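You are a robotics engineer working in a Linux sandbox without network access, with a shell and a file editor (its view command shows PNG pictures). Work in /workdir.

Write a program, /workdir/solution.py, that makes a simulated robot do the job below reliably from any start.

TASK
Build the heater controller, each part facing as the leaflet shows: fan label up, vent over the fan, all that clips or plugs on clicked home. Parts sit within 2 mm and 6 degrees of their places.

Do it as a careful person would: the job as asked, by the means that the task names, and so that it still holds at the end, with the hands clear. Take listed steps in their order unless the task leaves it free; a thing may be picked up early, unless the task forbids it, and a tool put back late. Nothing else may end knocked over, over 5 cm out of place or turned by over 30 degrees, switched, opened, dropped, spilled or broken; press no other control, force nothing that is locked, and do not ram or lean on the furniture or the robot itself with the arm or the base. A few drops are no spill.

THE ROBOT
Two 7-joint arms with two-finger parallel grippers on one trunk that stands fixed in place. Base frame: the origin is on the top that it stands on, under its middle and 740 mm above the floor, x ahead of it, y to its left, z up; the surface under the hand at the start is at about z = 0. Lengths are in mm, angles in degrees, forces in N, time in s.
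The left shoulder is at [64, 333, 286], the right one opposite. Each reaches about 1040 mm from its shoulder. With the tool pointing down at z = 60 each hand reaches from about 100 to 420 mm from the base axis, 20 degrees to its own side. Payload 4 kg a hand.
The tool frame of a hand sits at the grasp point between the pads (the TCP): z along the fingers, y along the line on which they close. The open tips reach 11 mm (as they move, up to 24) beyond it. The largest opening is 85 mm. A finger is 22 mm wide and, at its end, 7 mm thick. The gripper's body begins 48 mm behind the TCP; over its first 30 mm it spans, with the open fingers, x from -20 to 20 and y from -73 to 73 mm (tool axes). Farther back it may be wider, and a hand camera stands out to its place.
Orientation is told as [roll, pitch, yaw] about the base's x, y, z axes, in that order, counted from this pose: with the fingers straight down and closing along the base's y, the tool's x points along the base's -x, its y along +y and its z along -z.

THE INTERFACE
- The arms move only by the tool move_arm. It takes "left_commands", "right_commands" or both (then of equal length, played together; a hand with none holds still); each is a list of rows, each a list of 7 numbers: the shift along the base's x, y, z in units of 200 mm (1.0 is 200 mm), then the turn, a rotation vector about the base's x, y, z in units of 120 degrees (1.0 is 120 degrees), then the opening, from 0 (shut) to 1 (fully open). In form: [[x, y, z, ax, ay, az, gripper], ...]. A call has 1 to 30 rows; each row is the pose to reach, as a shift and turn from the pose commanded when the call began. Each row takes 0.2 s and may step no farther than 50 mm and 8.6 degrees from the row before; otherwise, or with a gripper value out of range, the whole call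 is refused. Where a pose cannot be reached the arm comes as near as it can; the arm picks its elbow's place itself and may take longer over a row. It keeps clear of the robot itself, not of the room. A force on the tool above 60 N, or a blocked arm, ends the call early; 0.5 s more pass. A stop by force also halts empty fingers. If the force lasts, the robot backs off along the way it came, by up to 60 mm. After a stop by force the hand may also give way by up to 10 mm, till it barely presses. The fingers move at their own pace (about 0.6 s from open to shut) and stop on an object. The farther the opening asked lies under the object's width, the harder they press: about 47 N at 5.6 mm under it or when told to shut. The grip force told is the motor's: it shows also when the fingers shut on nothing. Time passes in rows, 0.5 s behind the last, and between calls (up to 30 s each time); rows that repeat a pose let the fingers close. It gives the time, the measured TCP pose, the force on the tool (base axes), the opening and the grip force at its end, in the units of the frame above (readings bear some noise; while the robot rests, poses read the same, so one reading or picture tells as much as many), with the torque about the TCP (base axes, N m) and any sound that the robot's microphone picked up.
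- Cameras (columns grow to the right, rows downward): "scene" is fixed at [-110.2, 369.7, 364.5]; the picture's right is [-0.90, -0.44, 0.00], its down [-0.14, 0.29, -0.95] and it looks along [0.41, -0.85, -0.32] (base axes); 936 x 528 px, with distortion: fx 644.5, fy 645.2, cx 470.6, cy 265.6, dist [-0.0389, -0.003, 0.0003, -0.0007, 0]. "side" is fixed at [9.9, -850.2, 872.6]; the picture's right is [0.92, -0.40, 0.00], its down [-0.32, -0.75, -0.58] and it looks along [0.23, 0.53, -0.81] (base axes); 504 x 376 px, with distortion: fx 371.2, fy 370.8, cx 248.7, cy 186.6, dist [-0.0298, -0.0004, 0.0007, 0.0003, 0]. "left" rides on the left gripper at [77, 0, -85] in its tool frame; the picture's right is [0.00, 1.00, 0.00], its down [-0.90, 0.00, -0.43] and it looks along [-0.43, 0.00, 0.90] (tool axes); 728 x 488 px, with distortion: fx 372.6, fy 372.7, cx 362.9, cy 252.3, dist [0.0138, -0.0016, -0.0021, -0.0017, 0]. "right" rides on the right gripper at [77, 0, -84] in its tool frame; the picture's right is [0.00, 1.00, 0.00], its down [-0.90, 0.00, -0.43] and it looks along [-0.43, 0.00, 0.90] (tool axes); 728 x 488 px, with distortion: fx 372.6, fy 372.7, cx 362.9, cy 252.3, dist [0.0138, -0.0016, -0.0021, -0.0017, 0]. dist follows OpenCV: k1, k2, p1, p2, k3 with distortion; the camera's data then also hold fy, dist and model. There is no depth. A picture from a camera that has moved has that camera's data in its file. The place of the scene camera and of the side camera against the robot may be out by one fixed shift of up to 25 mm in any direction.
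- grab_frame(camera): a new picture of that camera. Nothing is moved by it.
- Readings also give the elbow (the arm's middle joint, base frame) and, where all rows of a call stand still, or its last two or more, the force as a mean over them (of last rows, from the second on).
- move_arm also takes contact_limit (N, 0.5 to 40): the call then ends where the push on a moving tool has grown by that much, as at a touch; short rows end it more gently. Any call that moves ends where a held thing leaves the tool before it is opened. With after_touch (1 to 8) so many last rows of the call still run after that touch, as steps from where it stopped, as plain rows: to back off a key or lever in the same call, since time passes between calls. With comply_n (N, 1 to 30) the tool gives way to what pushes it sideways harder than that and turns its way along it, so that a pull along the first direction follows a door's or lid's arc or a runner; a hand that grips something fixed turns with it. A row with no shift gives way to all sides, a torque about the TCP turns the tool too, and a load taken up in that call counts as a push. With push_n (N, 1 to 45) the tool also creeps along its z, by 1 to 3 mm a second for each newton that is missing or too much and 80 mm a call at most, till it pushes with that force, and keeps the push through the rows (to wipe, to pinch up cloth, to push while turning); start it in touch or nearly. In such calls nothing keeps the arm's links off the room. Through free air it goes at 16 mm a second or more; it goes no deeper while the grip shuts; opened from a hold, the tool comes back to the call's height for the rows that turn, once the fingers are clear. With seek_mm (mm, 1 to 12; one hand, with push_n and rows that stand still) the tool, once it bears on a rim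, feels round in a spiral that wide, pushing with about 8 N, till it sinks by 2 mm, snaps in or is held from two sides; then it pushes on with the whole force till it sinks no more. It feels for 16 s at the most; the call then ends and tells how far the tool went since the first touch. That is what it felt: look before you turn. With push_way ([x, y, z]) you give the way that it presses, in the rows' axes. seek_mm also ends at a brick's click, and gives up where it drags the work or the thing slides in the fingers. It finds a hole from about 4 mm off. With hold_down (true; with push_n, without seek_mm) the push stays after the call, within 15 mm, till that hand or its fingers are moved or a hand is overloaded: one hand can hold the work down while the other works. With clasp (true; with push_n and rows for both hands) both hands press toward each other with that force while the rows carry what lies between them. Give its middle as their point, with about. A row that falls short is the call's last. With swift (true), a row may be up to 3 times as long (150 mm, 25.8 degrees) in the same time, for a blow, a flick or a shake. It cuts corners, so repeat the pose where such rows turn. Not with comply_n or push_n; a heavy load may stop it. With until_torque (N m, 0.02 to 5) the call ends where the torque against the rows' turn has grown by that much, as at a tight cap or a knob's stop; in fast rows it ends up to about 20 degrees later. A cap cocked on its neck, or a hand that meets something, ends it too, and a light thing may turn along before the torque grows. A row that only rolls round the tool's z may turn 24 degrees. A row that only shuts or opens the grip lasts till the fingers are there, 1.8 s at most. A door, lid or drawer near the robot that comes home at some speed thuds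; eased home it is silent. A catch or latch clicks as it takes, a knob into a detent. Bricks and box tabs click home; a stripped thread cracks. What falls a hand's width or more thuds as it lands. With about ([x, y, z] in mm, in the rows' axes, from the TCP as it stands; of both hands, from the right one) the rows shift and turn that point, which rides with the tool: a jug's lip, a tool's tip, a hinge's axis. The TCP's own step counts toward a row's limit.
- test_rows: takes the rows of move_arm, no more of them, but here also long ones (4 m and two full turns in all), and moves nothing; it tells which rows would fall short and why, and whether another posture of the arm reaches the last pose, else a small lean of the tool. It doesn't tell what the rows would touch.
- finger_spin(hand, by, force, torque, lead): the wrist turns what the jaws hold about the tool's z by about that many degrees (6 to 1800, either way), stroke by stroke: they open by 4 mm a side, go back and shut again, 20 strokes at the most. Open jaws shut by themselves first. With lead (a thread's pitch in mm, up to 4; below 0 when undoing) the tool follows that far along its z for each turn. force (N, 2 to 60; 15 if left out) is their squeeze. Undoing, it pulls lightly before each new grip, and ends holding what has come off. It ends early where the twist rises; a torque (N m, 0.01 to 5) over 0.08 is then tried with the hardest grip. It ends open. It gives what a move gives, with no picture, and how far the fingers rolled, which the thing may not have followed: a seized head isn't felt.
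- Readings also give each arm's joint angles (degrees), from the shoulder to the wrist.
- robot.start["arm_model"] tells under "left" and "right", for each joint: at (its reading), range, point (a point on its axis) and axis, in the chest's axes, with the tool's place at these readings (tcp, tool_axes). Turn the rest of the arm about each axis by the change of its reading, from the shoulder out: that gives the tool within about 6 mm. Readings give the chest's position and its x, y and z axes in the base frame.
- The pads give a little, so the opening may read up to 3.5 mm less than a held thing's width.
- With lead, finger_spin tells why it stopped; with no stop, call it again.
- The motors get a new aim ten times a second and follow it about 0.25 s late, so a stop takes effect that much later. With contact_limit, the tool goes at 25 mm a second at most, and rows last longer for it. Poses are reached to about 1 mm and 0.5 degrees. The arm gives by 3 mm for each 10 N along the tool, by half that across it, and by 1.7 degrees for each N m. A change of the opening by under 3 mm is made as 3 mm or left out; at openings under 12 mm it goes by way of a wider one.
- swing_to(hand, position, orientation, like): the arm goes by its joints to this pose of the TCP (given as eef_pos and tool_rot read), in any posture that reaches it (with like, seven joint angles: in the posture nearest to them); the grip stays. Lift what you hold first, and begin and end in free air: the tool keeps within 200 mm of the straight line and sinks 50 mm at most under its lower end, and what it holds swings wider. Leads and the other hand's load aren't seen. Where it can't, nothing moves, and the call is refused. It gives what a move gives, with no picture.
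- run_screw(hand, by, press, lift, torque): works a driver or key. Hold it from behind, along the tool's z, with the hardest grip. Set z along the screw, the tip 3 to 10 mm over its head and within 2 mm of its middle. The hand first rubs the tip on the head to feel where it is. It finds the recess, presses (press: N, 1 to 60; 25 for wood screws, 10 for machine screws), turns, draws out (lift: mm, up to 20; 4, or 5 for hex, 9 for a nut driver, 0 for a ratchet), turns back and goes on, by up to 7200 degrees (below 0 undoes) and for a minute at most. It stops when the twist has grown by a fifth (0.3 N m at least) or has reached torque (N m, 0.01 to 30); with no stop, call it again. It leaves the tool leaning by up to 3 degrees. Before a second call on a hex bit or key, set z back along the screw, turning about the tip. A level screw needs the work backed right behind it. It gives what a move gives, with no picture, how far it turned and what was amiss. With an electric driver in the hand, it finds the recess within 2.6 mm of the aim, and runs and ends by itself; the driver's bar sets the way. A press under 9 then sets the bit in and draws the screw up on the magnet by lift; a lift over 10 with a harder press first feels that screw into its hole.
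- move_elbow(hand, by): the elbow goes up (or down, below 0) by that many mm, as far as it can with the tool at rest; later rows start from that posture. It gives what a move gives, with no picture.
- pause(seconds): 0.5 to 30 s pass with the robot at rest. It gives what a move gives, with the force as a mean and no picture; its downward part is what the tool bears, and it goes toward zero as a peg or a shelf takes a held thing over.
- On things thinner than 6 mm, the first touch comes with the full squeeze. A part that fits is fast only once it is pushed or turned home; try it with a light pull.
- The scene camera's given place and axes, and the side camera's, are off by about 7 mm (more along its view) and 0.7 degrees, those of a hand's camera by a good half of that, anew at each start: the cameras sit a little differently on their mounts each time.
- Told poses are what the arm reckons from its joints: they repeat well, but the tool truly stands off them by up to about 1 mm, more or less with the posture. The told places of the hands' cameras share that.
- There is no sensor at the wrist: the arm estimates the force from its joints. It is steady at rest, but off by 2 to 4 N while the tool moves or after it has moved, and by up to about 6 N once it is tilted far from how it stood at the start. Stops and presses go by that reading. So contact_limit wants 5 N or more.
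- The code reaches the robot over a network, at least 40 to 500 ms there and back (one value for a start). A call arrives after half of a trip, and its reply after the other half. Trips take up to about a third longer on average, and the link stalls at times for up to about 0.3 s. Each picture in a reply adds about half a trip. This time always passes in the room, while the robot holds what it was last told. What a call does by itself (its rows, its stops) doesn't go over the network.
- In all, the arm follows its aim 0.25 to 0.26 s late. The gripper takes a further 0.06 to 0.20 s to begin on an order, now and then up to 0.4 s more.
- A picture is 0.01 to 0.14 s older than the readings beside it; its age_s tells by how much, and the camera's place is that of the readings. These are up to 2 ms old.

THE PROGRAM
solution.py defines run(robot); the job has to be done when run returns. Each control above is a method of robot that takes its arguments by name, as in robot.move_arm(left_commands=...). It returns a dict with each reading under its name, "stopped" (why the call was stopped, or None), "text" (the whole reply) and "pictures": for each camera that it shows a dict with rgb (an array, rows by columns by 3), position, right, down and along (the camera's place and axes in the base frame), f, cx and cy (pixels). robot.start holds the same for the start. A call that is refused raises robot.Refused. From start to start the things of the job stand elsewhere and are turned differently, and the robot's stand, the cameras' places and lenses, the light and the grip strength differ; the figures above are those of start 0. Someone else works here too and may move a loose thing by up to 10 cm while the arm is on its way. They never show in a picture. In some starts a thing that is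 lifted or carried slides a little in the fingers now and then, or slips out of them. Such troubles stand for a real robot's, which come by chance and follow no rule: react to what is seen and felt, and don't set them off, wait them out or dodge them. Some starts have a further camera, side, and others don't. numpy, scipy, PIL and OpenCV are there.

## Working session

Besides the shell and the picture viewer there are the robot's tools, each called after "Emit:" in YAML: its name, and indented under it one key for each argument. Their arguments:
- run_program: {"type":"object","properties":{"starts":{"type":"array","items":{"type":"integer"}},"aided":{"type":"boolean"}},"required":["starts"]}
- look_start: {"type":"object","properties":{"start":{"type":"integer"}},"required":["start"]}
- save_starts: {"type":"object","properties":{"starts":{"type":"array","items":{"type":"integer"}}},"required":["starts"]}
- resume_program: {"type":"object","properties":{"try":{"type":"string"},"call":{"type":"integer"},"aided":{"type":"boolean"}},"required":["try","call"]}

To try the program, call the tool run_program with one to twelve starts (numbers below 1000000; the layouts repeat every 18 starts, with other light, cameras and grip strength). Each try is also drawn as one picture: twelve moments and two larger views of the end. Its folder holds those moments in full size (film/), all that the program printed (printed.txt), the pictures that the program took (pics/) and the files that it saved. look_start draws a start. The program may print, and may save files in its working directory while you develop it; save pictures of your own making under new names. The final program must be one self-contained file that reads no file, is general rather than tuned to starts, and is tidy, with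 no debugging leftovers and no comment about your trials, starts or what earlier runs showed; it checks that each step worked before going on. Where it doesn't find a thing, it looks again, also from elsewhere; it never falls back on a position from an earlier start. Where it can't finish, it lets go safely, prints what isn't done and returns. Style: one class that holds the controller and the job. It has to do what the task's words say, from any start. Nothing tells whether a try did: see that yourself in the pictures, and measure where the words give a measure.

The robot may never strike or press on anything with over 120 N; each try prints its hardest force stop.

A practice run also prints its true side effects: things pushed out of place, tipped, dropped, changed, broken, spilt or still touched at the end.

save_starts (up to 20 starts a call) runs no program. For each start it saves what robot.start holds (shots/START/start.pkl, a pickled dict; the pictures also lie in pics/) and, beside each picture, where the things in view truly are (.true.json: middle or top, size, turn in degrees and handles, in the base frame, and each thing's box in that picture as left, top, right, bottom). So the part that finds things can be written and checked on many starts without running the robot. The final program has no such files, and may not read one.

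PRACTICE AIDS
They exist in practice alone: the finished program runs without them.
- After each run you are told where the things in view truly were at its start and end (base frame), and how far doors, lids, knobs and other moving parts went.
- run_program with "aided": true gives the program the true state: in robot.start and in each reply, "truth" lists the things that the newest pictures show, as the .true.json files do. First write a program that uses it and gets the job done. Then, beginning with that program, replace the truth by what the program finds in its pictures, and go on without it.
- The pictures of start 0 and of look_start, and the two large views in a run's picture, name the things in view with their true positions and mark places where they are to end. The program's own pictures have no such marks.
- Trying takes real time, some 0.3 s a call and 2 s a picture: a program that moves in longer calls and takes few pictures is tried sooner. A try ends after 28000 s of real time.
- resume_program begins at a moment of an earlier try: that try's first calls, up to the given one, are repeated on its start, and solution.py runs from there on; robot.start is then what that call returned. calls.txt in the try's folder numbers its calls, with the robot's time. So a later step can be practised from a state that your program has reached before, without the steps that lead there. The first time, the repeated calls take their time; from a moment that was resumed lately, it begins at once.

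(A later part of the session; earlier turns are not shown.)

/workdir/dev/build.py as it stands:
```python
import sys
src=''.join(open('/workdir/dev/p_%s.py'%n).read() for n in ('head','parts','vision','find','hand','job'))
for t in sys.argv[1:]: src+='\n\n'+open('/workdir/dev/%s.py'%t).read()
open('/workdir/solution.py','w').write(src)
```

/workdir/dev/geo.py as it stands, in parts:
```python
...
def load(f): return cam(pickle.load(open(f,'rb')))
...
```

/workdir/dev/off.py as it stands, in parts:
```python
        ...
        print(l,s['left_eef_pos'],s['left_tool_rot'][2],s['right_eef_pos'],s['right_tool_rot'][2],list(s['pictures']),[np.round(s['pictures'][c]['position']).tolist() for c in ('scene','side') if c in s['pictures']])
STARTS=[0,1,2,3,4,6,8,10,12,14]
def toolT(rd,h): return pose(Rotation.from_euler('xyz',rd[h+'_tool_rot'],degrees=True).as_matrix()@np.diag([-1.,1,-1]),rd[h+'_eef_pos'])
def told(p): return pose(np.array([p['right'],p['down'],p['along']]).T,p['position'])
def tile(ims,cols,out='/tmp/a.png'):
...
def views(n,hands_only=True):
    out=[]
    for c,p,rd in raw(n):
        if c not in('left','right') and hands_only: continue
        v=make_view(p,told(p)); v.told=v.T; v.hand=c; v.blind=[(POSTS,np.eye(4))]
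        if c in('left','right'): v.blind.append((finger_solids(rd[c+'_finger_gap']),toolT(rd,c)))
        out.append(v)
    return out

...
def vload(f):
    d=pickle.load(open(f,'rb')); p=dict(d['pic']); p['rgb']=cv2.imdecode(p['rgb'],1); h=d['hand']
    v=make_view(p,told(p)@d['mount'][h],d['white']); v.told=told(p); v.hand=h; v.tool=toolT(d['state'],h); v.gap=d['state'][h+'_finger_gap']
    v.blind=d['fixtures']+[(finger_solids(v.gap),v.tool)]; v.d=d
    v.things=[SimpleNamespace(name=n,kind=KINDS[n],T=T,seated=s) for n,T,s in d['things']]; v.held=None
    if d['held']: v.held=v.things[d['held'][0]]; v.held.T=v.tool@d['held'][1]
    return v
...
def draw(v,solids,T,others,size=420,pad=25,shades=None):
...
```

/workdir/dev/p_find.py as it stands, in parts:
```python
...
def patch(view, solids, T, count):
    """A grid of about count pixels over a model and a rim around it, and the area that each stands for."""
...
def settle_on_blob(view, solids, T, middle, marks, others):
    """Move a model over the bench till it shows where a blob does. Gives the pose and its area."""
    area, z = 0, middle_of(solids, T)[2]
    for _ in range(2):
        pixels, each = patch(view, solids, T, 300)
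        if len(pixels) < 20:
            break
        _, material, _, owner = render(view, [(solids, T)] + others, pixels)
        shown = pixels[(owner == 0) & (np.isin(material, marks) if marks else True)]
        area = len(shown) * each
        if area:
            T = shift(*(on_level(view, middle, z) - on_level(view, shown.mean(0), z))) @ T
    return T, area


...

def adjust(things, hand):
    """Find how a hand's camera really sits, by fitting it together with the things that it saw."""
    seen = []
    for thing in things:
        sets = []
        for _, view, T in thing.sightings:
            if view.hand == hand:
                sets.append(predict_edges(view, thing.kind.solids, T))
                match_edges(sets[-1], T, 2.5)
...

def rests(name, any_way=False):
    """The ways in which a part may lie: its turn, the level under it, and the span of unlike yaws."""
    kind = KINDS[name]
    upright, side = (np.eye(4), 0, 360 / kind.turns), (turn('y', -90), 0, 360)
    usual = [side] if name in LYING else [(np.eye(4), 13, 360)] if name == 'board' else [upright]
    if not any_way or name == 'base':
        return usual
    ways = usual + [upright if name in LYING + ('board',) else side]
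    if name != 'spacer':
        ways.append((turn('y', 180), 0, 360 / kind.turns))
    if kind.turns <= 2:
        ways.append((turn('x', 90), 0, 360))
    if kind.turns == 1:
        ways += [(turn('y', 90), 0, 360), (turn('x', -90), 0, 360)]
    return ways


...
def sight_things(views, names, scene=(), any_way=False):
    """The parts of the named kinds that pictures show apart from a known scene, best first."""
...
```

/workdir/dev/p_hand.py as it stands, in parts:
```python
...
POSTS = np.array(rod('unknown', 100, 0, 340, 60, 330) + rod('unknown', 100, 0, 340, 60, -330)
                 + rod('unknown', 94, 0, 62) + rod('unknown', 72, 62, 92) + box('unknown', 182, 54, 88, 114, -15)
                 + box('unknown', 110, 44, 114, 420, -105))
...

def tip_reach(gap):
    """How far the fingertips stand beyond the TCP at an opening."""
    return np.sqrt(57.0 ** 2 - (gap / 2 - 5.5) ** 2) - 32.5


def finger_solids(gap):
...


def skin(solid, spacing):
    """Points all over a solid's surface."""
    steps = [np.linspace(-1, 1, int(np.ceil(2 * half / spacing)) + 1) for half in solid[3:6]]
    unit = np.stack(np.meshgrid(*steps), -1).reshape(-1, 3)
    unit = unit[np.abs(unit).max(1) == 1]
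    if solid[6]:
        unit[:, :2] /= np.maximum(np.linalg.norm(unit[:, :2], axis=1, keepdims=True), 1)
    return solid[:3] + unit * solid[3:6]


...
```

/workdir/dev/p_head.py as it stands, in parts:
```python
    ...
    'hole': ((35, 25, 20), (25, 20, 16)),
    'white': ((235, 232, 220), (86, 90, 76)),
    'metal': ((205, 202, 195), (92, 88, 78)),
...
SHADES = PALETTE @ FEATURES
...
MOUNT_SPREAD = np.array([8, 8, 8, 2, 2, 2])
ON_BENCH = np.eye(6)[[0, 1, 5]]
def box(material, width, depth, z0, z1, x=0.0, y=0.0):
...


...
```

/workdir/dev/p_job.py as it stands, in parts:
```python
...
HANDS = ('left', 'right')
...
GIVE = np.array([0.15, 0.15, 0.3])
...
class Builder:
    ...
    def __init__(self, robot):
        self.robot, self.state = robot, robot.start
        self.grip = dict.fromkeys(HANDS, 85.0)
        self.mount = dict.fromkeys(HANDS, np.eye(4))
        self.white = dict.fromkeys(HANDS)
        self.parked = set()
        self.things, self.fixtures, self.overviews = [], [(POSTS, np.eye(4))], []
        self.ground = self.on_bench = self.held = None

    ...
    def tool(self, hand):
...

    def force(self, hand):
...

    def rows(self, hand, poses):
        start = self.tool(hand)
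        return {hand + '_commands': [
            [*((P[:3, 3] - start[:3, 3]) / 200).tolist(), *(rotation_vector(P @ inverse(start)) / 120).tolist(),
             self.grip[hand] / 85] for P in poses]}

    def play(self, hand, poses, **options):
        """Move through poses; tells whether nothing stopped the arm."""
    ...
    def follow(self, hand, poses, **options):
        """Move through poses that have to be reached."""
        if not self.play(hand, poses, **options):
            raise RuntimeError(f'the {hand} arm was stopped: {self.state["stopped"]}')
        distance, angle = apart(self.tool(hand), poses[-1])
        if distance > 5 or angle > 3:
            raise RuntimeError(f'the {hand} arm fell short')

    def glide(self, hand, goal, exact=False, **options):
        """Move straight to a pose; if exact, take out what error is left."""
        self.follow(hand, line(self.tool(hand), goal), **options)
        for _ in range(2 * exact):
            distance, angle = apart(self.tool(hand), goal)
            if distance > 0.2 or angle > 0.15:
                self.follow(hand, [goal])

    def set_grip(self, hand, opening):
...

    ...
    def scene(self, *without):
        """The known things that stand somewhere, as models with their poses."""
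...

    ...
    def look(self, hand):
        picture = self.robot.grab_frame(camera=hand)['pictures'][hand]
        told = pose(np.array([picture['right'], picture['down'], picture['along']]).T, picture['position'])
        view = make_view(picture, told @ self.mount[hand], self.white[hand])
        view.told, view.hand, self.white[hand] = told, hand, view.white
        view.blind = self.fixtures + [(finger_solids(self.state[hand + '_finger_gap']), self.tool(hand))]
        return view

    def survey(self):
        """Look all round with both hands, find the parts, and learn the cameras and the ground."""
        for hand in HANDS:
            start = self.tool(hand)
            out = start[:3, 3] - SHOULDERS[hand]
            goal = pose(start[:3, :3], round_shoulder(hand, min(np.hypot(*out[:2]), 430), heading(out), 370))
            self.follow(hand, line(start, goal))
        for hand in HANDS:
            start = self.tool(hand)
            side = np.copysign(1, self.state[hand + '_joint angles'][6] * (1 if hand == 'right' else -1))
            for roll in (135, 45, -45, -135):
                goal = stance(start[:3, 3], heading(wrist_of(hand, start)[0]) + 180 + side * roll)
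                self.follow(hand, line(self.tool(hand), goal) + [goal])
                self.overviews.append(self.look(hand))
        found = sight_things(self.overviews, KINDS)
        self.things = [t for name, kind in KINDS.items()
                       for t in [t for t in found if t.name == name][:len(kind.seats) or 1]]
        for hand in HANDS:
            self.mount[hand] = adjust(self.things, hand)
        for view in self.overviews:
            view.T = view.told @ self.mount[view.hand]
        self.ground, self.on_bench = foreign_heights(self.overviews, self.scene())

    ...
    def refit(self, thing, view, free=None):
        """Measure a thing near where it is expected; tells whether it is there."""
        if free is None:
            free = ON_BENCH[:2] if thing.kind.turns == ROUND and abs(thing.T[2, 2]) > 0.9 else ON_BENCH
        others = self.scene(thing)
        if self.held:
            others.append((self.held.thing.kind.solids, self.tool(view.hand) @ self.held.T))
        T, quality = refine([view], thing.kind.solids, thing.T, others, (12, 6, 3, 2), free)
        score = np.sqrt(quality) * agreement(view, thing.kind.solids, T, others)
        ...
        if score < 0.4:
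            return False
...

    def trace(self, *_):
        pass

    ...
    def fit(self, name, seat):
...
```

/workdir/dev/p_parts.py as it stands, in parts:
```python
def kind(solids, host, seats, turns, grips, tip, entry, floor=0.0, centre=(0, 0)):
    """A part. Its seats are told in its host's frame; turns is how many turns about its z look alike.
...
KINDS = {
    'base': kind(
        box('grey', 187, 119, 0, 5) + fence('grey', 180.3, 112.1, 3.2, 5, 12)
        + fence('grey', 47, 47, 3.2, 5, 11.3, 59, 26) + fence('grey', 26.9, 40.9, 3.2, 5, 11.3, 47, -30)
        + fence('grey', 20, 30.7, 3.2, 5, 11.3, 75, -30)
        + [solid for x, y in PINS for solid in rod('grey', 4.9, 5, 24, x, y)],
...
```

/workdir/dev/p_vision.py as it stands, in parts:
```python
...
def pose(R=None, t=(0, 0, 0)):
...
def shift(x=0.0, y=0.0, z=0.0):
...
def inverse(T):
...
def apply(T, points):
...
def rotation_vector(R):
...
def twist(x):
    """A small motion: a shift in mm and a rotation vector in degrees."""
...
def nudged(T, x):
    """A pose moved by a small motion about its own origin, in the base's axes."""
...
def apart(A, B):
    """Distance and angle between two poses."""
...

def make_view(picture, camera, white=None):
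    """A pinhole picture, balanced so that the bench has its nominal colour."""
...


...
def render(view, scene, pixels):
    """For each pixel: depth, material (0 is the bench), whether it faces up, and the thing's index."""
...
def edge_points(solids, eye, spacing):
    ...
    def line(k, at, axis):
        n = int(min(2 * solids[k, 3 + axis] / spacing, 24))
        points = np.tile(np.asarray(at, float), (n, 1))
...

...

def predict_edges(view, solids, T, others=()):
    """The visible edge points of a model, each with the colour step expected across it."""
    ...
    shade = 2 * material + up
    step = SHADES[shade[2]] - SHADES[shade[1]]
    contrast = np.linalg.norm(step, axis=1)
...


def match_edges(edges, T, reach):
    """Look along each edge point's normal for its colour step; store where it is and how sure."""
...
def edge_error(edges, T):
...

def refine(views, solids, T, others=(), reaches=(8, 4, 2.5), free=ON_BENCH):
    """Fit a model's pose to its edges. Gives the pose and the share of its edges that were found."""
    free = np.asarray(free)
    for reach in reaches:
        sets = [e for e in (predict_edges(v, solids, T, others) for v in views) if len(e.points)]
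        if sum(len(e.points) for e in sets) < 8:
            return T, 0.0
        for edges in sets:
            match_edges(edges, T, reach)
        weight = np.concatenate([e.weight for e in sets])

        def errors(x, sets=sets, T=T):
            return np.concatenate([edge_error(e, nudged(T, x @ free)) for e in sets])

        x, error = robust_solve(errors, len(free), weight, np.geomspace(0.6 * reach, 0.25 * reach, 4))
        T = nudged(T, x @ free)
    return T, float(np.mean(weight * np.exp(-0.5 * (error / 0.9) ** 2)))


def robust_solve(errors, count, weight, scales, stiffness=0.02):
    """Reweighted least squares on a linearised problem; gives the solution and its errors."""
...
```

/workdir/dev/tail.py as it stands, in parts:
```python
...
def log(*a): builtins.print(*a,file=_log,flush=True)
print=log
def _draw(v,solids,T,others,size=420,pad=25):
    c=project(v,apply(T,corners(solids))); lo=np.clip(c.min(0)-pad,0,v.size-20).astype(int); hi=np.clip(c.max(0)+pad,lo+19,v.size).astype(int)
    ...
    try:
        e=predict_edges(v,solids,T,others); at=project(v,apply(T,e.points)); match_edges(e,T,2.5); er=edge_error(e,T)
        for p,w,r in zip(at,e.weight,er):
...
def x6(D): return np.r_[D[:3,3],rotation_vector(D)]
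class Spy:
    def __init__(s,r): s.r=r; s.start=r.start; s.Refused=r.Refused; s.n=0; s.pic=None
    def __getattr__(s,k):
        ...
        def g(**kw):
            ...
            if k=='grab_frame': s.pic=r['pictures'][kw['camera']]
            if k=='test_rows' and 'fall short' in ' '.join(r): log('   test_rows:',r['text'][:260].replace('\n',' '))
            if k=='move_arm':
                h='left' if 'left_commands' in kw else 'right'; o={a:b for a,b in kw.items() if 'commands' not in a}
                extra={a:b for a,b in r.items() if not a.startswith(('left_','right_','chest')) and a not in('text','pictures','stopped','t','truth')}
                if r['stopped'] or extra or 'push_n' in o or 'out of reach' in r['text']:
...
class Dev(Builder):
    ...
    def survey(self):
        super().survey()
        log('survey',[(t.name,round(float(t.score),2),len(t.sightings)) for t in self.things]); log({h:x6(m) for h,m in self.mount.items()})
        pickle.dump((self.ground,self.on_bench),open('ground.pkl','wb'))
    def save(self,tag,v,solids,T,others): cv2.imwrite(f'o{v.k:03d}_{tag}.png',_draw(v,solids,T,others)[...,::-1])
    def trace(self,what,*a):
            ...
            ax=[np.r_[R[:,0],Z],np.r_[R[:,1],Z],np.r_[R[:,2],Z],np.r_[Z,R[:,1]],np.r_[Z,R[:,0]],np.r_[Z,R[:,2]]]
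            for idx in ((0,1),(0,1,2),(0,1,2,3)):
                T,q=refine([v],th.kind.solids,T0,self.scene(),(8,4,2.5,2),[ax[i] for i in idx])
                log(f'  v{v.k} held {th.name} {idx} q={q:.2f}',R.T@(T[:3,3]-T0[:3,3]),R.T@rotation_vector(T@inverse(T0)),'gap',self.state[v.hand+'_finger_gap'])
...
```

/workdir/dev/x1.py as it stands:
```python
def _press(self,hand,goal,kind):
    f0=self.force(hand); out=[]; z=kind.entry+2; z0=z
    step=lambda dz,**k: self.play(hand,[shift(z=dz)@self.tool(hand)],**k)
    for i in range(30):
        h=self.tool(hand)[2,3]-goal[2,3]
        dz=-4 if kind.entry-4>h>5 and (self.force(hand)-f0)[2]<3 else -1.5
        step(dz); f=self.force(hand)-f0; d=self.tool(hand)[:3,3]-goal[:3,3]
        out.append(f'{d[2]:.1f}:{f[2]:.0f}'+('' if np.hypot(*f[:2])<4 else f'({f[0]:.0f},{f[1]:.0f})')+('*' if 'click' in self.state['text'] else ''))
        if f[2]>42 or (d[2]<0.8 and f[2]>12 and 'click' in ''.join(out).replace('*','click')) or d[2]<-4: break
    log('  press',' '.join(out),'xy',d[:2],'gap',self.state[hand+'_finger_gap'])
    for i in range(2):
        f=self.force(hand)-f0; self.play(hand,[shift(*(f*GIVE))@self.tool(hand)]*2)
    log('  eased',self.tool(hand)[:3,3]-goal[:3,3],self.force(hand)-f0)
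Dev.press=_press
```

```bash
cd /workdir
python3 - <<'EOF'
import re
p='/workdir/dev/p_find.py'; s=open(p).read()
a=s.index('def adjust('); b=s.index('def rests(')
s=s[:a]+'''def pad_edges(view, reach):
    """The edges of the hand's own finger pads in a picture."""
    edges = predict_edges(SimpleNamespace(**{**vars(view), 'blind': []}), pad_solids(view.gap), view.tool)
    match_edges(edges, view.tool, reach)
    return edges


def adjust(things, views, mount):
    """Find how a hand's camera really sits, by fitting it to the things and the fingers that it saw."""
    seen = []
    for thing in things:
        sets = []
        for _, view, T in thing.sightings:
            if view.hand == views[0].hand:
                sets.append(predict_edges(view, thing.kind.solids, T))
                match_edges(sets[-1], T, 2.5)
        if sets:
            seen.append((thing, sets))
    offset, pads = np.zeros(6), []

    def errors(x):
        camera = mount @ twist(offset + x[:6])
        fits = [(edges, nudged(thing.T, step @ ON_BENCH))
                for (thing, sets), step in zip(seen, x[6:].reshape(-1, 3)) for edges in sets]
        out = []
        for edges, T in fits + [(edges, edges.view.tool) for edges in pads]:
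            edges.view.T = edges.view.tool @ camera
            out.append(edge_error(edges, T))
        return np.concatenate(out + [(offset + x[:6]) / MOUNT_SPREAD])

    for scales, reach in (((30, 10, 3), 0), ((3, 1, 0.7), 0), ((5, 2, 1), 8), ((2, 1, 0.7), 3)):
        pads = [pad_edges(view, reach) for view in views if reach]
        weight = [e.weight / (1 + len(e.weight) / 300) for _, sets in seen for e in sets] + [e.weight for e in pads]
        x, _ = robust_solve(errors, 6 + 3 * len(seen), np.concatenate(weight + [np.full(6, 4.0)]), scales)
        offset = offset + x[:6]
        for (thing, _), step in zip(seen, x[6:].reshape(-1, 3)):
            thing.T = nudged(thing.T, step @ ON_BENCH)
        for view in views:
            view.T = view.tool @ mount @ twist(offset)
    return mount @ twist(offset)


'''+s[b:]
open(p,'w').write(s)
p='/workdir/dev/p_hand.py'; s=open(p).read()
s=s.replace('''def skin(''','''def pad_solids(gap):
    """The fingertips as the hand's camera sees them: rubber, its carrier, and the link behind that."""
    tip = tip_reach(gap)
    return np.array([box(material, width, outer - inner, tip - back, tip - front, 0, side * (gap + inner + outer) / 2)[0]
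                     for material, width, inner, outer, front, back in PAD for side in (1, -1)])


def skin(''')
s=s.replace('''

def tip_reach''','''PAD = [('black', 22, 0, 1.7, 3.5, 37.5), ('finger', 22, 1.7, 6.9, 3.5, 37.5), ('unknown', 22, 0, 14, 35, 60),
       ('black', 14, 6.9, 13, 12, 37.5), ('unknown', 14.2, 10.5, 16, 8, 37.5)]


def tip_reach''',1)
open(p,'w').write(s)
p='/workdir/dev/p_head.py'; s=open(p).read()
s=s.replace("    'white': (","    'finger': ((130, 130, 120), (130, 130, 120)),\n    'white': (")
open(p,'w').write(s)
p='/workdir/dev/off.py'; s=open(p).read()
s=s.replace("v=make_view(p,told(p)); v.told=v.T; v.hand=c; v.blind=[(POSTS,np.eye(4))]","v=make_view(p,told(p)); v.hand=c; v.blind=[(POSTS,np.eye(4))]\n        if c in('left','right'): v.tool=toolT(rd,c); v.T=v.tool@NOM; v.gap=rd[c+'_finger_gap']")
s=s.replace("STARTS=[","NOM=twist(np.r_[77,0,-84.5,-19.983,-20.003,88.43])\nSTARTS=[")
s=s.replace("v=make_view(p,told(p)@d['mount'][h],d['white']); v.told=told(p); v.hand=h;","v=make_view(p,toolT(d['state'],h)@d['mount'][h],d['white']); v.hand=h;")
open(p,'w').write(s)
EOF
cat > /tmp/u9.py <<'EOF'
exec(open('dev/off.py').read())
ims=[]; res=[]
pe=pad_edges
for n in STARTS:
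    V=[v for v in views(n)][:8]; 
    try: th=pickle.load(open(f'/tmp/th{n}.pkl','rb'))
    except Exception:
        f=sight_things(V,KINDS); th=[t for name,kind in KINDS.items() for t in [t for t in f if t.name==name][:len(kind.seats) or 1]]
        th=[(t.name,t.T,[(s,V.index(v) if 0 else [i for i,w in enumerate(V) if w is v][0],T) for s,v,T in t.sightings]) for t in th]; pickle.dump(th,open(f'/tmp/th{n}.pkl','wb'))
    for h in('left','right'):
        out=[]
        for use in (0,1):
            for v in V: v.T=v.tool@NOM
            things=[SimpleNamespace(name=a,kind=KINDS[a],T=T,sightings=[(s,V[i],U) for s,i,U in S]) for a,T,S in th]
            def pad_edges(v,r):
                e=pe(v,r); e.weight=e.weight*use; return e
            W=[v for v in V if v.hand==h]; m=adjust(things,W,NOM); out.append(m)
        D=out[1]@inverse(out[0]); d=np.r_[apply(D,[0,0,15])-[0,0,15],rotation_vector(D)]; res.append(d); print(n,h,d,sum(any(v.hand==h for _,v,_ in t.sightings) for t in things))
        if n in (0,1,8):
            v=W[1]; v.blind=[]; ims.append(draw(v,pad_solids(v.gap)[[0,2,6]],v.tool,[(pad_solids(v.gap)[[4,8]],v.tool)],500,10))
print(np.mean(res,0),np.std(res,0)); tile(ims,3)
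EOF
time python3 /tmp/u9.py
```

```text
0 left [ 1.19 -0.38 -2.19 -0.04 -0.1   0.07] 18
0 right [ 0.67 -0.27 -3.84 -0.04 -0.    0.48] 20
1 left [ 0.1  -0.42 -2.96 -0.05  0.06 -0.02] 18
1 right [ 0.56 -0.2  -3.3  -0.02 -0.01 -0.13] 20
2 left [ 0.03 -0.81 -3.41 -0.1   0.09  0.52] 19
2 right [ 0.02 -0.2  -3.15 -0.01  0.08 -0.15] 20
3 left [ 1.17 -0.2  -3.59 -0.02 -0.08 -0.19] 20
3 right [ 0.65 -0.28 -3.36 -0.04 -0.   -0.01] 21
4 left [ 0.99 -0.26 -3.41 -0.03 -0.06  0.75] 19
4 right [-0.23 -0.38 -3.8  -0.05  0.12 -0.45] 20
6 left [ 0.   -0.25 -3.14 -0.03  0.08 -0.13] 19
6 right [ 0.65 -0.36 -3.19 -0.05 -0.   -0.02] 19
8 left [-0.09 -0.16 -2.99 -0.02  0.09  0.01] 20
8 right [ 0.52 -0.49 -2.47 -0.06 -0.02  0.45] 21
10 left [ 1.12 -0.03 -4.19 -0.   -0.05  0.33] 20
10 right [ 0.17 -0.1  -3.3  -0.02  0.07 -0.16] 20
12 left [ 0.6  -1.99  2.33 -0.21 -0.15 -0.15] 9
12 right [ 0.39 -0.6  -2.83 -0.07  0.02 -0.09] 21
14 left [ 1.27 -0.25 -0.46 -0.03 -0.16  0.03] 17
14 right [ 0.11 -0.29 -3.46 -0.04  0.08  0.15] 19
[ 0.49 -0.4  -2.84 -0.05  0.    0.07] [0.46 0.4  1.4  0.04 0.08 0.29]
real	3m35.495s
user	3m51.827s
sys	0m0.358s
```

View /tmp/a.png

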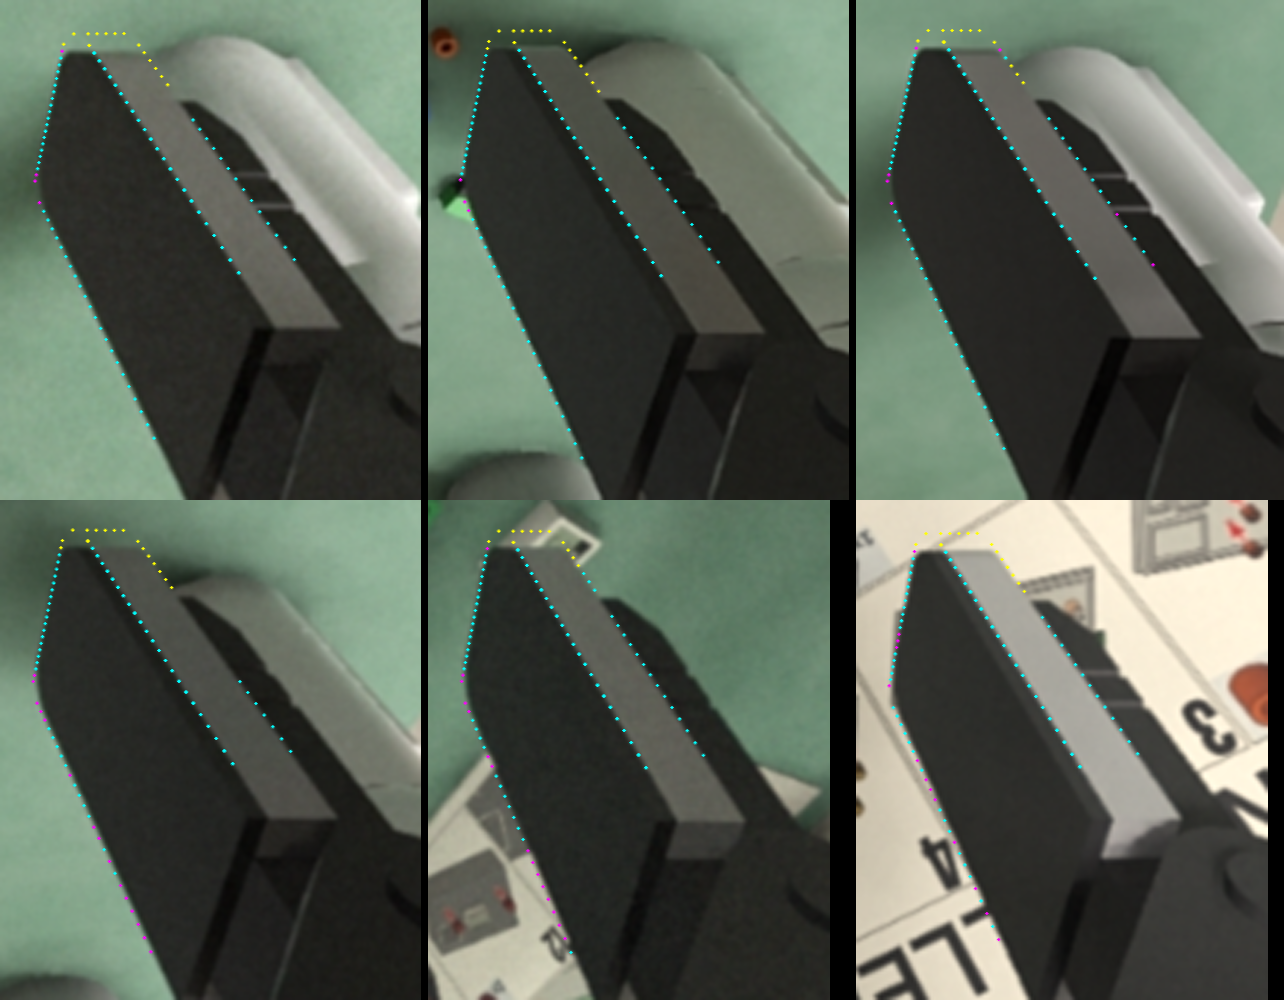

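```bash
cd /workdir && python3 - <<'EOF'
p='/workdir/dev/p_hand.py'; s=open(p).read()
a=s.index('PAD = ['); b=s.index('\n\n\ndef tip_reach')
s=s[:a]+'''PAD = [('black', 22, 0, 1.7, 4, 37.5), ('black', 15, 0, 1.7, 0, 4), ('finger', 22, 1.7, 6.9, 4, 37.5),
       ('black', 14, 6.9, 13, 12, 37.5), ('unknown', 22.2, 0.1, 7, 0.1, 4.5), ('unknown', 22.2, -0.1, 16, 35, 60),
       ('unknown', 14.2, 10.5, 16, 8, 37.5)]'''+s[b:]
open(p,'w').write(s)
EOF
sed -i 's/draw(v,pad_solids(v.gap)\[\[0,2,6\]\],v.tool,\[(pad_solids(v.gap)\[\[4,8\]\],v.tool)\],500,10)/draw(v,pad_solids(v.gap)[::2],v.tool,[],500,10)/' /tmp/u9.py; time python3 /tmp/u9.py
```

```text
0 left [ 1.14 -0.4   1.25 -0.05 -0.18 -0.01] 18
0 right [ 0.62 -0.26 -0.44 -0.04 -0.09  0.51] 20
1 left [ 0.06 -0.43  0.5  -0.05 -0.02 -0.06] 18
1 right [ 0.52 -0.2   0.12 -0.03 -0.08 -0.12] 20
2 left [-0.01 -0.82 -0.03 -0.1   0.    0.47] 19
2 right [-0.02 -0.21  0.23 -0.02 -0.01 -0.19] 20
3 left [ 1.13 -0.19 -0.15 -0.02 -0.15 -0.17] 20
3 right [ 0.61 -0.29  0.05 -0.04 -0.09 -0.  ] 21
4 left [ 0.95 -0.25  0.02 -0.03 -0.14  0.8 ] 19
4 right [-0.26 -0.38 -0.41 -0.04  0.05 -0.41] 20
6 left [-0.03 -0.25  0.29 -0.03 -0.   -0.15] 19
6 right [ 0.6  -0.36  0.2  -0.04 -0.1   0.01] 19
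8 left [-0.13 -0.16  0.45 -0.02  0.01  0.03] 20
8 right [ 0.47 -0.49  0.93 -0.06 -0.09  0.49] 21
10 left [ 1.09 -0.03 -0.75 -0.01 -0.13  0.34] 20
10 right [ 0.12 -0.09  0.11 -0.01 -0.02 -0.13] 20
12 left [ 0.55 -1.99  5.79 -0.22 -0.23 -0.19] 9
12 right [ 0.35 -0.6   0.57 -0.08 -0.07 -0.08] 21
14 left [ 1.22 -0.25  2.98 -0.03 -0.24  0.04] 17
14 right [ 0.06 -0.3  -0.07 -0.03 -0.01  0.12] 19
[ 0.45 -0.4   0.58 -0.05 -0.08  0.06] [0.46 0.41 1.41 0.05 0.08 0.29]
real	0m26.089s
user	0m42.573s
sys	0m0.299s
```

View /tmp/a.png

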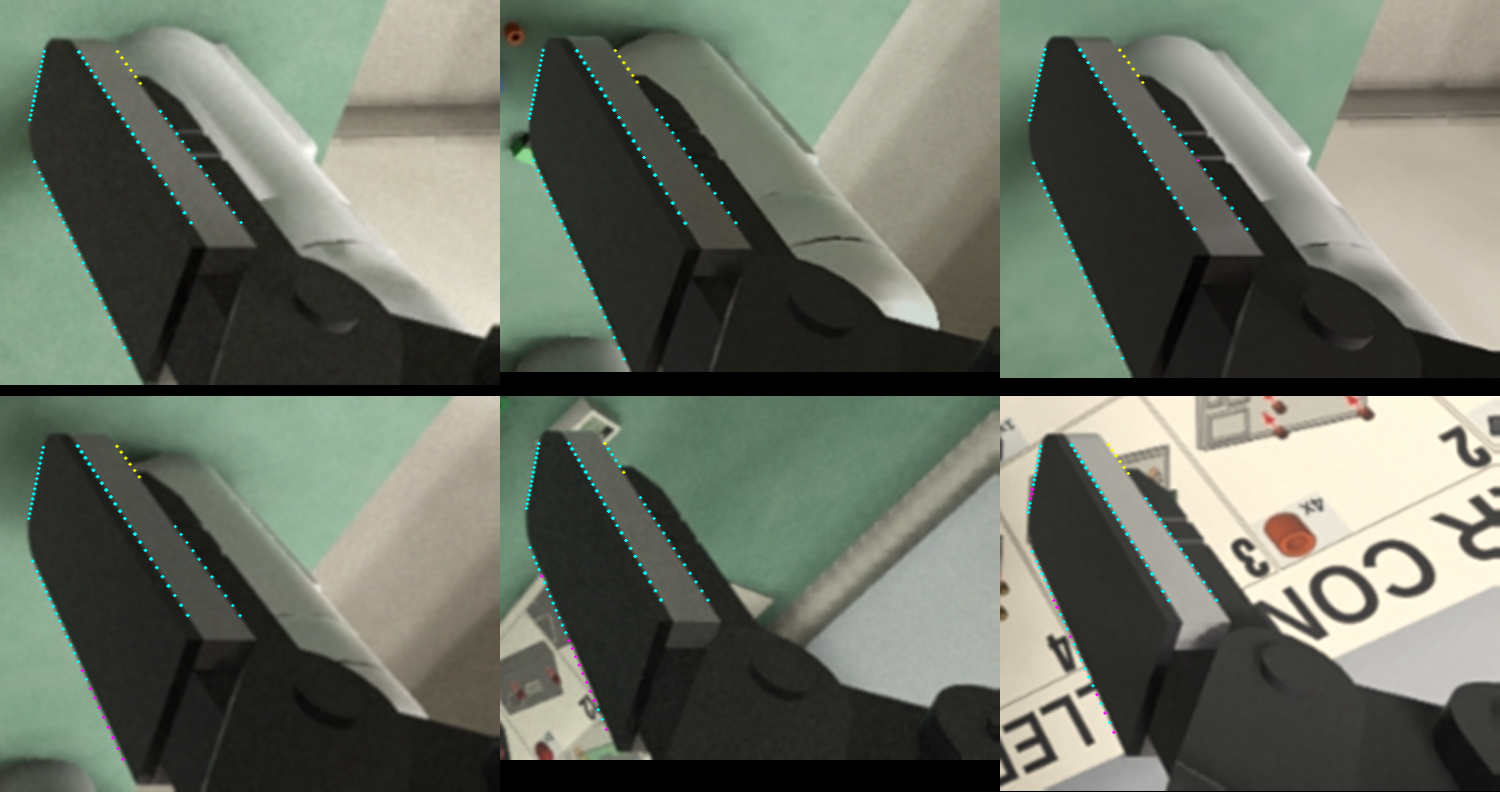

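```bash
cd /workdir && python3 - <<'EOF'
p='/workdir/dev/p_vision.py'; s=open(p).read()
s=s.replace("def predict_edges(view, solids, T, others=()):","def predict_edges(view, solids, T, others=(), shades=SHADES):")
s=s.replace("step = SHADES[shade[2]] - SHADES[shade[1]]","step = shades[shade[2]] - shades[shade[1]]")
s=s.replace("n = int(min(2 * solids[k, 3 + axis] / spacing, 24))","n = int(min(2 * solids[k, 3 + axis] / spacing, 50))")
s=s.replace('''def refine(views, solids, T, others=(), reaches=(8, 4, 2.5), free=ON_BENCH):
    """Fit a model's pose to its edges. Gives the pose and the share of its edges that were found."""
    free = np.asarray(free)
    for reach in reaches:
        sets = [e for e in (predict_edges(v, solids, T, others) for v in views) if len(e.points)]
        if sum(len(e.points) for e in sets) < 8:
            return T, 0.0
        for edges in sets:
            match_edges(edges, T, reach)
        weight = np.concatenate([e.weight for e in sets])

        def errors(x, sets=sets, T=T):
            return np.concatenate([edge_error(e, nudged(T, x @ free)) for e in sets])

        x, error = robust_solve(errors, len(free), weight, np.geomspace(0.6 * reach, 0.25 * reach, 4))
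        T = nudged(T, x @ free)
    return T, float(np.mean(weight * np.exp(-0.5 * (error / 0.9) ** 2)))
''','''def seen_shades(view, solids, T, others):
    """The colours that a model's faces and their background have in a picture, shadows and all."""
    pixels, _ = patch(view, solids, T, 2000)
    _, material, up, _ = render(view, [(solids, T)] + list(others), pixels)
    shades, shade = SHADES.copy(), 2 * material + up
    for k in np.flatnonzero(np.bincount(shade) > 11):
        shades[k] = np.median(view.feature[pixels[shade == k, 1], pixels[shade == k, 0]], axis=0)
    return shades


def refine(view, solids, T, others=(), reaches=(8, 4, 2.5), free=ON_BENCH, shaded=False):
    """Fit a model's pose to its edges. Gives the pose and the share of its edges that were found."""
    for reach in reaches:
        edges = predict_edges(view, solids, T, others, seen_shades(view, solids, T, others) if shaded else SHADES)
        if len(edges.points) < 8:
            return T, 0.0
        match_edges(edges, T, reach)
        x, error = robust_solve(lambda x, edges=edges, T=T: edge_error(edges, nudged(T, x @ free)), len(free),
                                edges.weight, np.geomspace(0.6 * reach, 0.25 * reach, 4))
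        T = nudged(T, x @ free)
    return T, float(np.mean(edges.weight * np.exp(-0.5 * (error / 0.9) ** 2)))
''')
open(p,'w').write(s)
p='/workdir/dev/p_find.py'; s=open(p).read()
s=s.replace("refine([view], ","refine(view, ")
open(p,'w').write(s)
p='/workdir/dev/p_job.py'; s=open(p).read()
s=s.replace("refine([view], ","refine(view, ")
s=s.replace('''        self.mount = dict.fromkeys(HANDS, np.eye(4))
''','''        self.mount = {hand: inverse(self.tool(hand)) @ told_camera(robot.start['pictures'][hand]) for hand in HANDS}
''')
s=s.replace('''        start = self.tool(hand)
        return {hand + '_commands': [
            [*((P[:3, 3] - start[:3, 3]) / 200).tolist(), *(rotation_vector(P @ inverse(start)) / 120).tolist(),
             self.grip[hand] / 85] for P in poses]}
''','''        start, rows, last = self.tool(hand), [], np.zeros(3)
        for P in poses:
            vector = rotation_vector(P @ inverse(start))
            other_way = vector * (1 - 360 / max(np.linalg.norm(vector), 1e-9))
            last = min((vector, other_way), key=lambda v, last=last: np.linalg.norm(v - last))
            rows.append([*((P[:3, 3] - start[:3, 3]) / 200).tolist(), *(last / 120).tolist(), self.grip[hand] / 85])
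        return {hand + '_commands': rows}
''')
s=s.replace('''        if not self.play(hand, poses, **options):
            raise RuntimeError(f'the {hand} arm was stopped: {self.state["stopped"]}')
        distance, angle = apart(self.tool(hand), poses[-1])
        if distance > 5 or angle > 3:
            raise RuntimeError(f'the {hand} arm fell short')
''','''        for _ in range(2):
            if not self.play(hand, poses, **options):
                raise RuntimeError(f'the {hand} arm was stopped: {self.state["stopped"]}')
            distance, angle = apart(self.tool(hand), poses[-1])
            if distance < 3 and angle < 2:
                return
            if distance > 20 or angle > 7:
                break
            poses = poses[-1:] * 2
        raise RuntimeError(f'the {hand} arm fell short')
''')
s=s.replace('''        self.follow(hand, line(self.tool(hand), goal), **options)
        for _ in range(2 * exact):
            distance, angle = apart(self.tool(hand), goal)
            if distance > 0.2 or angle > 0.15:
                self.follow(hand, [goal])
''','''        self.follow(hand, line(self.tool(hand), goal) + [goal] * 2 * exact, **options)
        for _ in range(3 * exact):
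            if np.linalg.norm((self.tool(hand) - goal)[:2, 3]) > 0.35 or apart(self.tool(hand), goal)[1] > 0.3:
                self.follow(hand, [goal] * 3)
''')
a=s.index("        picture = self.robot.grab_frame"); b=s.index("    def survey")
s=s[:a]+'''        self.state = self.robot.pause(seconds=0.5)
        picture = self.robot.grab_frame(camera=hand)['pictures'][hand]
        view = make_view(picture, self.tool(hand) @ self.mount[hand], self.white[hand])
        view.hand, view.tool, view.gap = hand, self.tool(hand), self.state[hand + '_finger_gap']
        view.blind = self.fixtures + [(finger_solids(view.gap), view.tool)]
        self.white[hand] = view.white
        return view

'''+s[b:]
s=s.replace("self.follow(hand, line(self.tool(hand), goal) + [goal])\n                self.overviews","self.glide(hand, goal)\n                self.overviews")
s=s.replace('''            self.mount[hand] = adjust(self.things, hand)
        for view in self.overviews:
            view.T = view.told @ self.mount[view.hand]
''','''            self.mount[hand] = adjust(self.things, [v for v in self.overviews if v.hand == hand], self.mount[hand])
''')
open(p,'w').write(s)
p='/workdir/dev/p_vision.py'; s=open(p).read()
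s=s.replace('''def make_view(''','''def told_camera(picture):
    return pose(np.array([picture['right'], picture['down'], picture['along']]).T, picture['position'])


def make_view(''')
open(p,'w').write(s)

p='/workdir/dev/tail.py'; s=open(p).read()
s=s.replace("e=predict_edges(v,solids,T,others);","e=predict_edges(v,solids,T,others,seen_shades(v,solids,T,others) if shaded else SHADES);").replace("size=420,pad=25):","size=420,pad=25,shaded=False):")
s=s.replace("_draw(v,solids,T,others)[","_draw(v,solids,T,others,shaded=tag=='held')[")
s=s.replace("refine([v],th.kind.solids,T0,self.scene(),(8,4,2.5,2),[ax[i] for i in idx])","refine(v,th.kind.solids,T0,self.scene(),(8,4,2.5,2),np.array([ax[i] for i in idx]),True)").replace("refine([v],","refine(v,")
s=s.replace("('left_','right_','chest')","('left','right','chest')")
s=s.replace("if k=='test_rows' and 'fall short' in ' '.join(r): log('   test_rows:',r['text'][:260].replace('\\n',' '))","if k=='test_rows' and 'fall short' in ' '.join(r):\n                s.fails=getattr(s,'fails',0)+1\n                if s.fails<12: log('   test_rows:',r['text'][:200].replace('\\n',' '))")
s=s.replace("s.n=0; s.pic=None","s.n=0; s.pic=None; s.fails=0")
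s=s.replace("log({h:x6(m) for h,m in self.mount.items()})","log({h:x6(inverse(twist(np.r_[77,0,-84.5,-19.983,-20.003,88.43]))@m) for h,m in self.mount.items()})")
s=s.replace("for idx in ((0,1),(0,1,2),(0,1,2,3)):","for idx in ((0,1),(0,1,2,3,5)):")
s=s.replace('''    def trace(self''','''    def fit(self,name,seat):
        try: super().fit(name,seat)
        except RuntimeError as e:
            log('FAILED',name,e)
            if self.held: raise
            for h in HANDS:
                if self.tool(h)[2,3]<150: self.set_grip(h,self.state[h+'_finger_gap']+8); self.play(h,line(self.tool(h),shift(z=50)@self.tool(h)))
    def trace(self''',1)
open(p,'w').write(s)
open('/workdir/dev/x1.py','w').write('''def _press(self,hand,goal,kind):
    f0=self.force(hand); out=[]; e0=self.tool(hand)[:3,3]-goal[:3,3]
    for i in range(30):
        h=self.tool(hand)[2,3]-goal[2,3]
        dz=-4 if kind.entry-4>h>5 and (self.force(hand)-f0)[2]<3 else -1.5
        self.play(hand,[shift(z=dz)@self.tool(hand)]); f=self.force(hand)-f0; d=self.tool(hand)[:3,3]-goal[:3,3]
        out.append(f'{d[2]:.1f}:{f[2]:.0f}'+('' if np.hypot(*f[:2])<4 else f'({f[0]:.0f},{f[1]:.0f})')+('*' if 'click' in self.state['text'] else ''))
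        if f[2]>31 or (d[2]<1.5 and f[2]>12 and '*' in ''.join(out)) or d[2]<-4: break
    log('  press',e0[:2],' '.join(out),'xy',d[:2],'gap',self.state[hand+'_finger_gap'])
    for i in range(2):
        f=self.force(hand)-f0; self.play(hand,[shift(*(f*GIVE))@self.tool(hand)]*2)
    log('  eased',self.tool(hand)[:3,3]-goal[:3,3],self.force(hand)-f0)
Dev.press=_press
''')
EOF
python3 dev/build.py tail x1 && python3 -c "import solution" && rm -f log.txt
```

```text
(no output)
```

Emit:
run_program:
  starts: [0,8,2]

```text
start 0: the program ran to its end; ended at 640 s after 463 calls; force stops 0; side effects: ctl relay is still touched; picture: runs/009_start0/film.png
truly, at the start (base frame, mm): controller base middle [325.0, -390.0, 13.0], turned -90.0 degrees; controller board middle [357.0, -176.0, 17.0], turned -94.0 degrees; cooling fan middle [287.0, -604.0, 10.0], turned 165.0 degrees; power module middle [398.0, -587.0, 11.0], turned 98.0 degrees; humidity sensor middle [200.0, -419.0, 12.0], turned 145.0 degrees; board spacer middle [180.0, -357.0, 5.0], turned -125.0 degrees; board spacer middle [241.0, -295.0, 5.0], turned 35.0 degrees; board spacer middle [442.0, -153.0, 5.0], turned 76.0 degrees; board spacer middle [237.0, -369.0, 5.0], turned -38.0 degrees; board clip middle [105.0, -433.0, 6.0], turned 68.0 degrees; board clip middle [174.0, -30.0, 6.0], turned 100.0 degrees; board clip middle [231.0, -215.0, 6.0], turned -161.0 degrees; board clip middle [448.0, -340.0, 6.0], turned -82.0 degrees; relay middle [190.0, -317.0, 8.0], turned 30.0 degrees; relay middle [410.0, -396.0, 8.0], turned -135.0 degrees; radio module middle [425.0, -93.0, 9.0], turned 17.0 degrees
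truly, at the end (base frame, mm): controller base middle [327.0, -396.0, 13.0], turned -90.0 degrees; controller board middle [357.0, -176.0, 17.0], turned -94.0 degrees; cooling fan middle [287.0, -604.0, 10.0], turned 165.0 degrees; power module middle [398.0, -587.0, 11.0], turned 98.0 degrees; humidity sensor middle [200.0, -419.0, 12.0], turned 145.0 degrees; board spacer middle [306.0, -412.0, 10.0], turned -111.0 degrees; board spacer middle [306.0, -322.0, 10.0], turned -29.0 degrees; board spacer middle [347.0, -323.0, 10.0], turned 60.0 degrees; board spacer middle [348.0, -413.0, 10.0], turned -27.0 degrees; board clip middle [306.0, -413.0, 23.0], turned 112.0 degrees; board clip middle [306.0, -323.0, 23.0], turned 100.0 degrees; board clip middle [348.0, -413.0, 23.0], turned 152.0 degrees; board clip middle [348.0, -323.0, 23.0], turned -85.0 degrees; relay middle [359.0, -155.0, 48.0], turned -94.0 degrees; relay middle [410.0, -396.0, 8.0], turned -135.0 degrees; radio module middle [425.0, -93.0, 9.0], turned 17.0 degrees

start 8: the program ran to its end; ended at 79 s after 41 calls; force stops 0; side effects: none; picture: runs/009_start8/film.png
truly, at the start (base frame, mm): controller base middle [328.0, 135.0, 13.0], turned -134.0 degrees; controller board middle [477.0, 230.0, 17.0], turned -135.0 degrees; cooling fan middle [107.0, 86.0, 10.0], turned 98.0 degrees; power module middle [167.0, 142.0, 11.0], turned -151.0 degrees; humidity sensor middle [154.0, 208.0, 12.0], turned 147.0 degrees; board spacer middle [562.0, 334.0, 5.0], turned 11.0 degrees; board spacer middle [561.0, 404.0, 5.0], turned 75.0 degrees; board spacer middle [365.0, 390.0, 5.0], turned 68.0 degrees; board spacer middle [193.0, 301.0, 5.0], turned 88.0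 degrees; board clip middle [499.0, 394.0, 6.0], turned 53.0 degrees; board clip middle [375.0, 355.0, 6.0], turned -146.0 degrees; board clip middle [492.0, 517.0, 6.0], turned 158.0 degrees; board clip middle [445.0, 342.0, 6.0], turned 158.0 degrees; relay middle [223.0, 392.0, 8.0], turned -132.0 degrees; relay middle [430.0, 276.0, 8.0], turned 143.0 degrees; radio module middle [197.0, 240.0, 9.0], turned -84.0 degrees
truly, at the end (base frame, mm): controller base middle [328.0, 135.0, 13.0], turned -134.0 degrees; controller board middle [477.0, 230.0, 17.0], turned -135.0 degrees; cooling fan middle [107.0, 86.0, 10.0], turned 98.0 degrees; power module middle [167.0, 142.0, 11.0], turned -151.0 degrees; humidity sensor middle [154.0, 208.0, 12.0], turned 147.0 degrees; board spacer middle [562.0, 334.0, 5.0], turned 11.0 degrees; board spacer middle [561.0, 404.0, 5.0], turned 75.0 degrees; board spacer middle [365.0, 390.0, 5.0], turned 68.0 degrees; board spacer middle [269.0, 265.0, 5.0], turned 76.0 degrees; board clip middle [499.0, 394.0, 6.0], turned 53.0 degrees; board clip middle [375.0, 355.0, 6.0], turned -146.0 degrees; board clip middle [492.0, 517.0, 6.0], turned 158.0 degrees; board clip middle [445.0, 342.0, 6.0], turned 158.0 degrees; relay middle [223.0, 392.0, 8.0], turned -132.0 degrees; relay middle [430.0, 276.0, 8.0], turned 143.0 degrees; radio module middle [197.0, 240.0, 9.0], turned -84.0 degrees

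start 2: the program ran to its end; ended at 999 s after 561 calls; force stops 0; side effects: ctl relay is still touched; picture: runs/009_start2/film.png
truly, at the start (base frame, mm): controller base middle [207.0, 114.0, 13.0], turned -139.0 degrees; controller board middle [400.0, 256.0, 17.0], turned -145.0 degrees; cooling fan middle [152.0, 352.0, 10.0], turned -52.0 degrees; power module middle [-8.0, -88.0, 11.0], turned 170.0 degrees; humidity sensor middle [33.0, 109.0, 12.0], turned 141.0 degrees; board spacer middle [235.0, 329.0, 5.0], turned -17.0 degrees; board spacer middle [99.0, 273.0, 5.0], turned 47.0 degrees; board spacer middle [610.0, 258.0, 5.0], turned -169.0 degrees; board spacer middle [540.0, 165.0, 5.0], turned 115.0 degrees; board clip middle [351.0, 321.0, 6.0], turned -56.0 degrees; board clip middle [95.0, 47.0, 6.0], turned 17.0 degrees; board clip middle [461.0, 215.0, 6.0], turned 69.0 degrees; board clip middle [255.0, 248.0, 6.0], turned -138.0 degrees; relay middle [456.0, 447.0, 8.0], turned 141.0 degrees; relay middle [296.0, 416.0, 8.0], turned 70.0 degrees; radio module middle [619.0, 130.0, 9.0], turned 64.0 degrees
truly, at the end (base frame, mm): controller base middle [207.0, 116.0, 13.0], turned -139.0 degrees; controller board middle [229.0, 133.0, 15.0], turned -139.0 degrees; cooling fan middle [152.0, 352.0, 10.0], turned -52.0 degrees; power module middle [-8.0, -88.0, 11.0], turned 170.0 degrees; humidity sensor middle [33.0, 109.0, 12.0], turned 141.0 degrees; board spacer middle [249.0, 180.0, 10.0], turned -25.0 degrees; board spacer middle [99.0, 273.0, 5.0], turned 47.0 degrees; board spacer middle [610.0, 258.0, 5.0], turned -169.0 degrees; board spacer middle [277.0, 147.0, 10.0], turned 124.0 degrees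; board clip middle [208.0, 89.0, 23.0], turned -46.0 degrees; board clip middle [181.0, 121.0, 23.0], turned -2.0 degrees; board clip middle [276.0, 147.0, 23.0], turned 79.0 degrees; board clip middle [249.0, 179.0, 23.0], turned -142.0 degrees; relay middle [236.0, 137.0, 41.0], turned 39.0 degrees; relay middle [250.0, 152.0, 29.0], turned -140.0 degrees; radio module middle [619.0, 130.0, 9.0], turned 64.0 degrees
```

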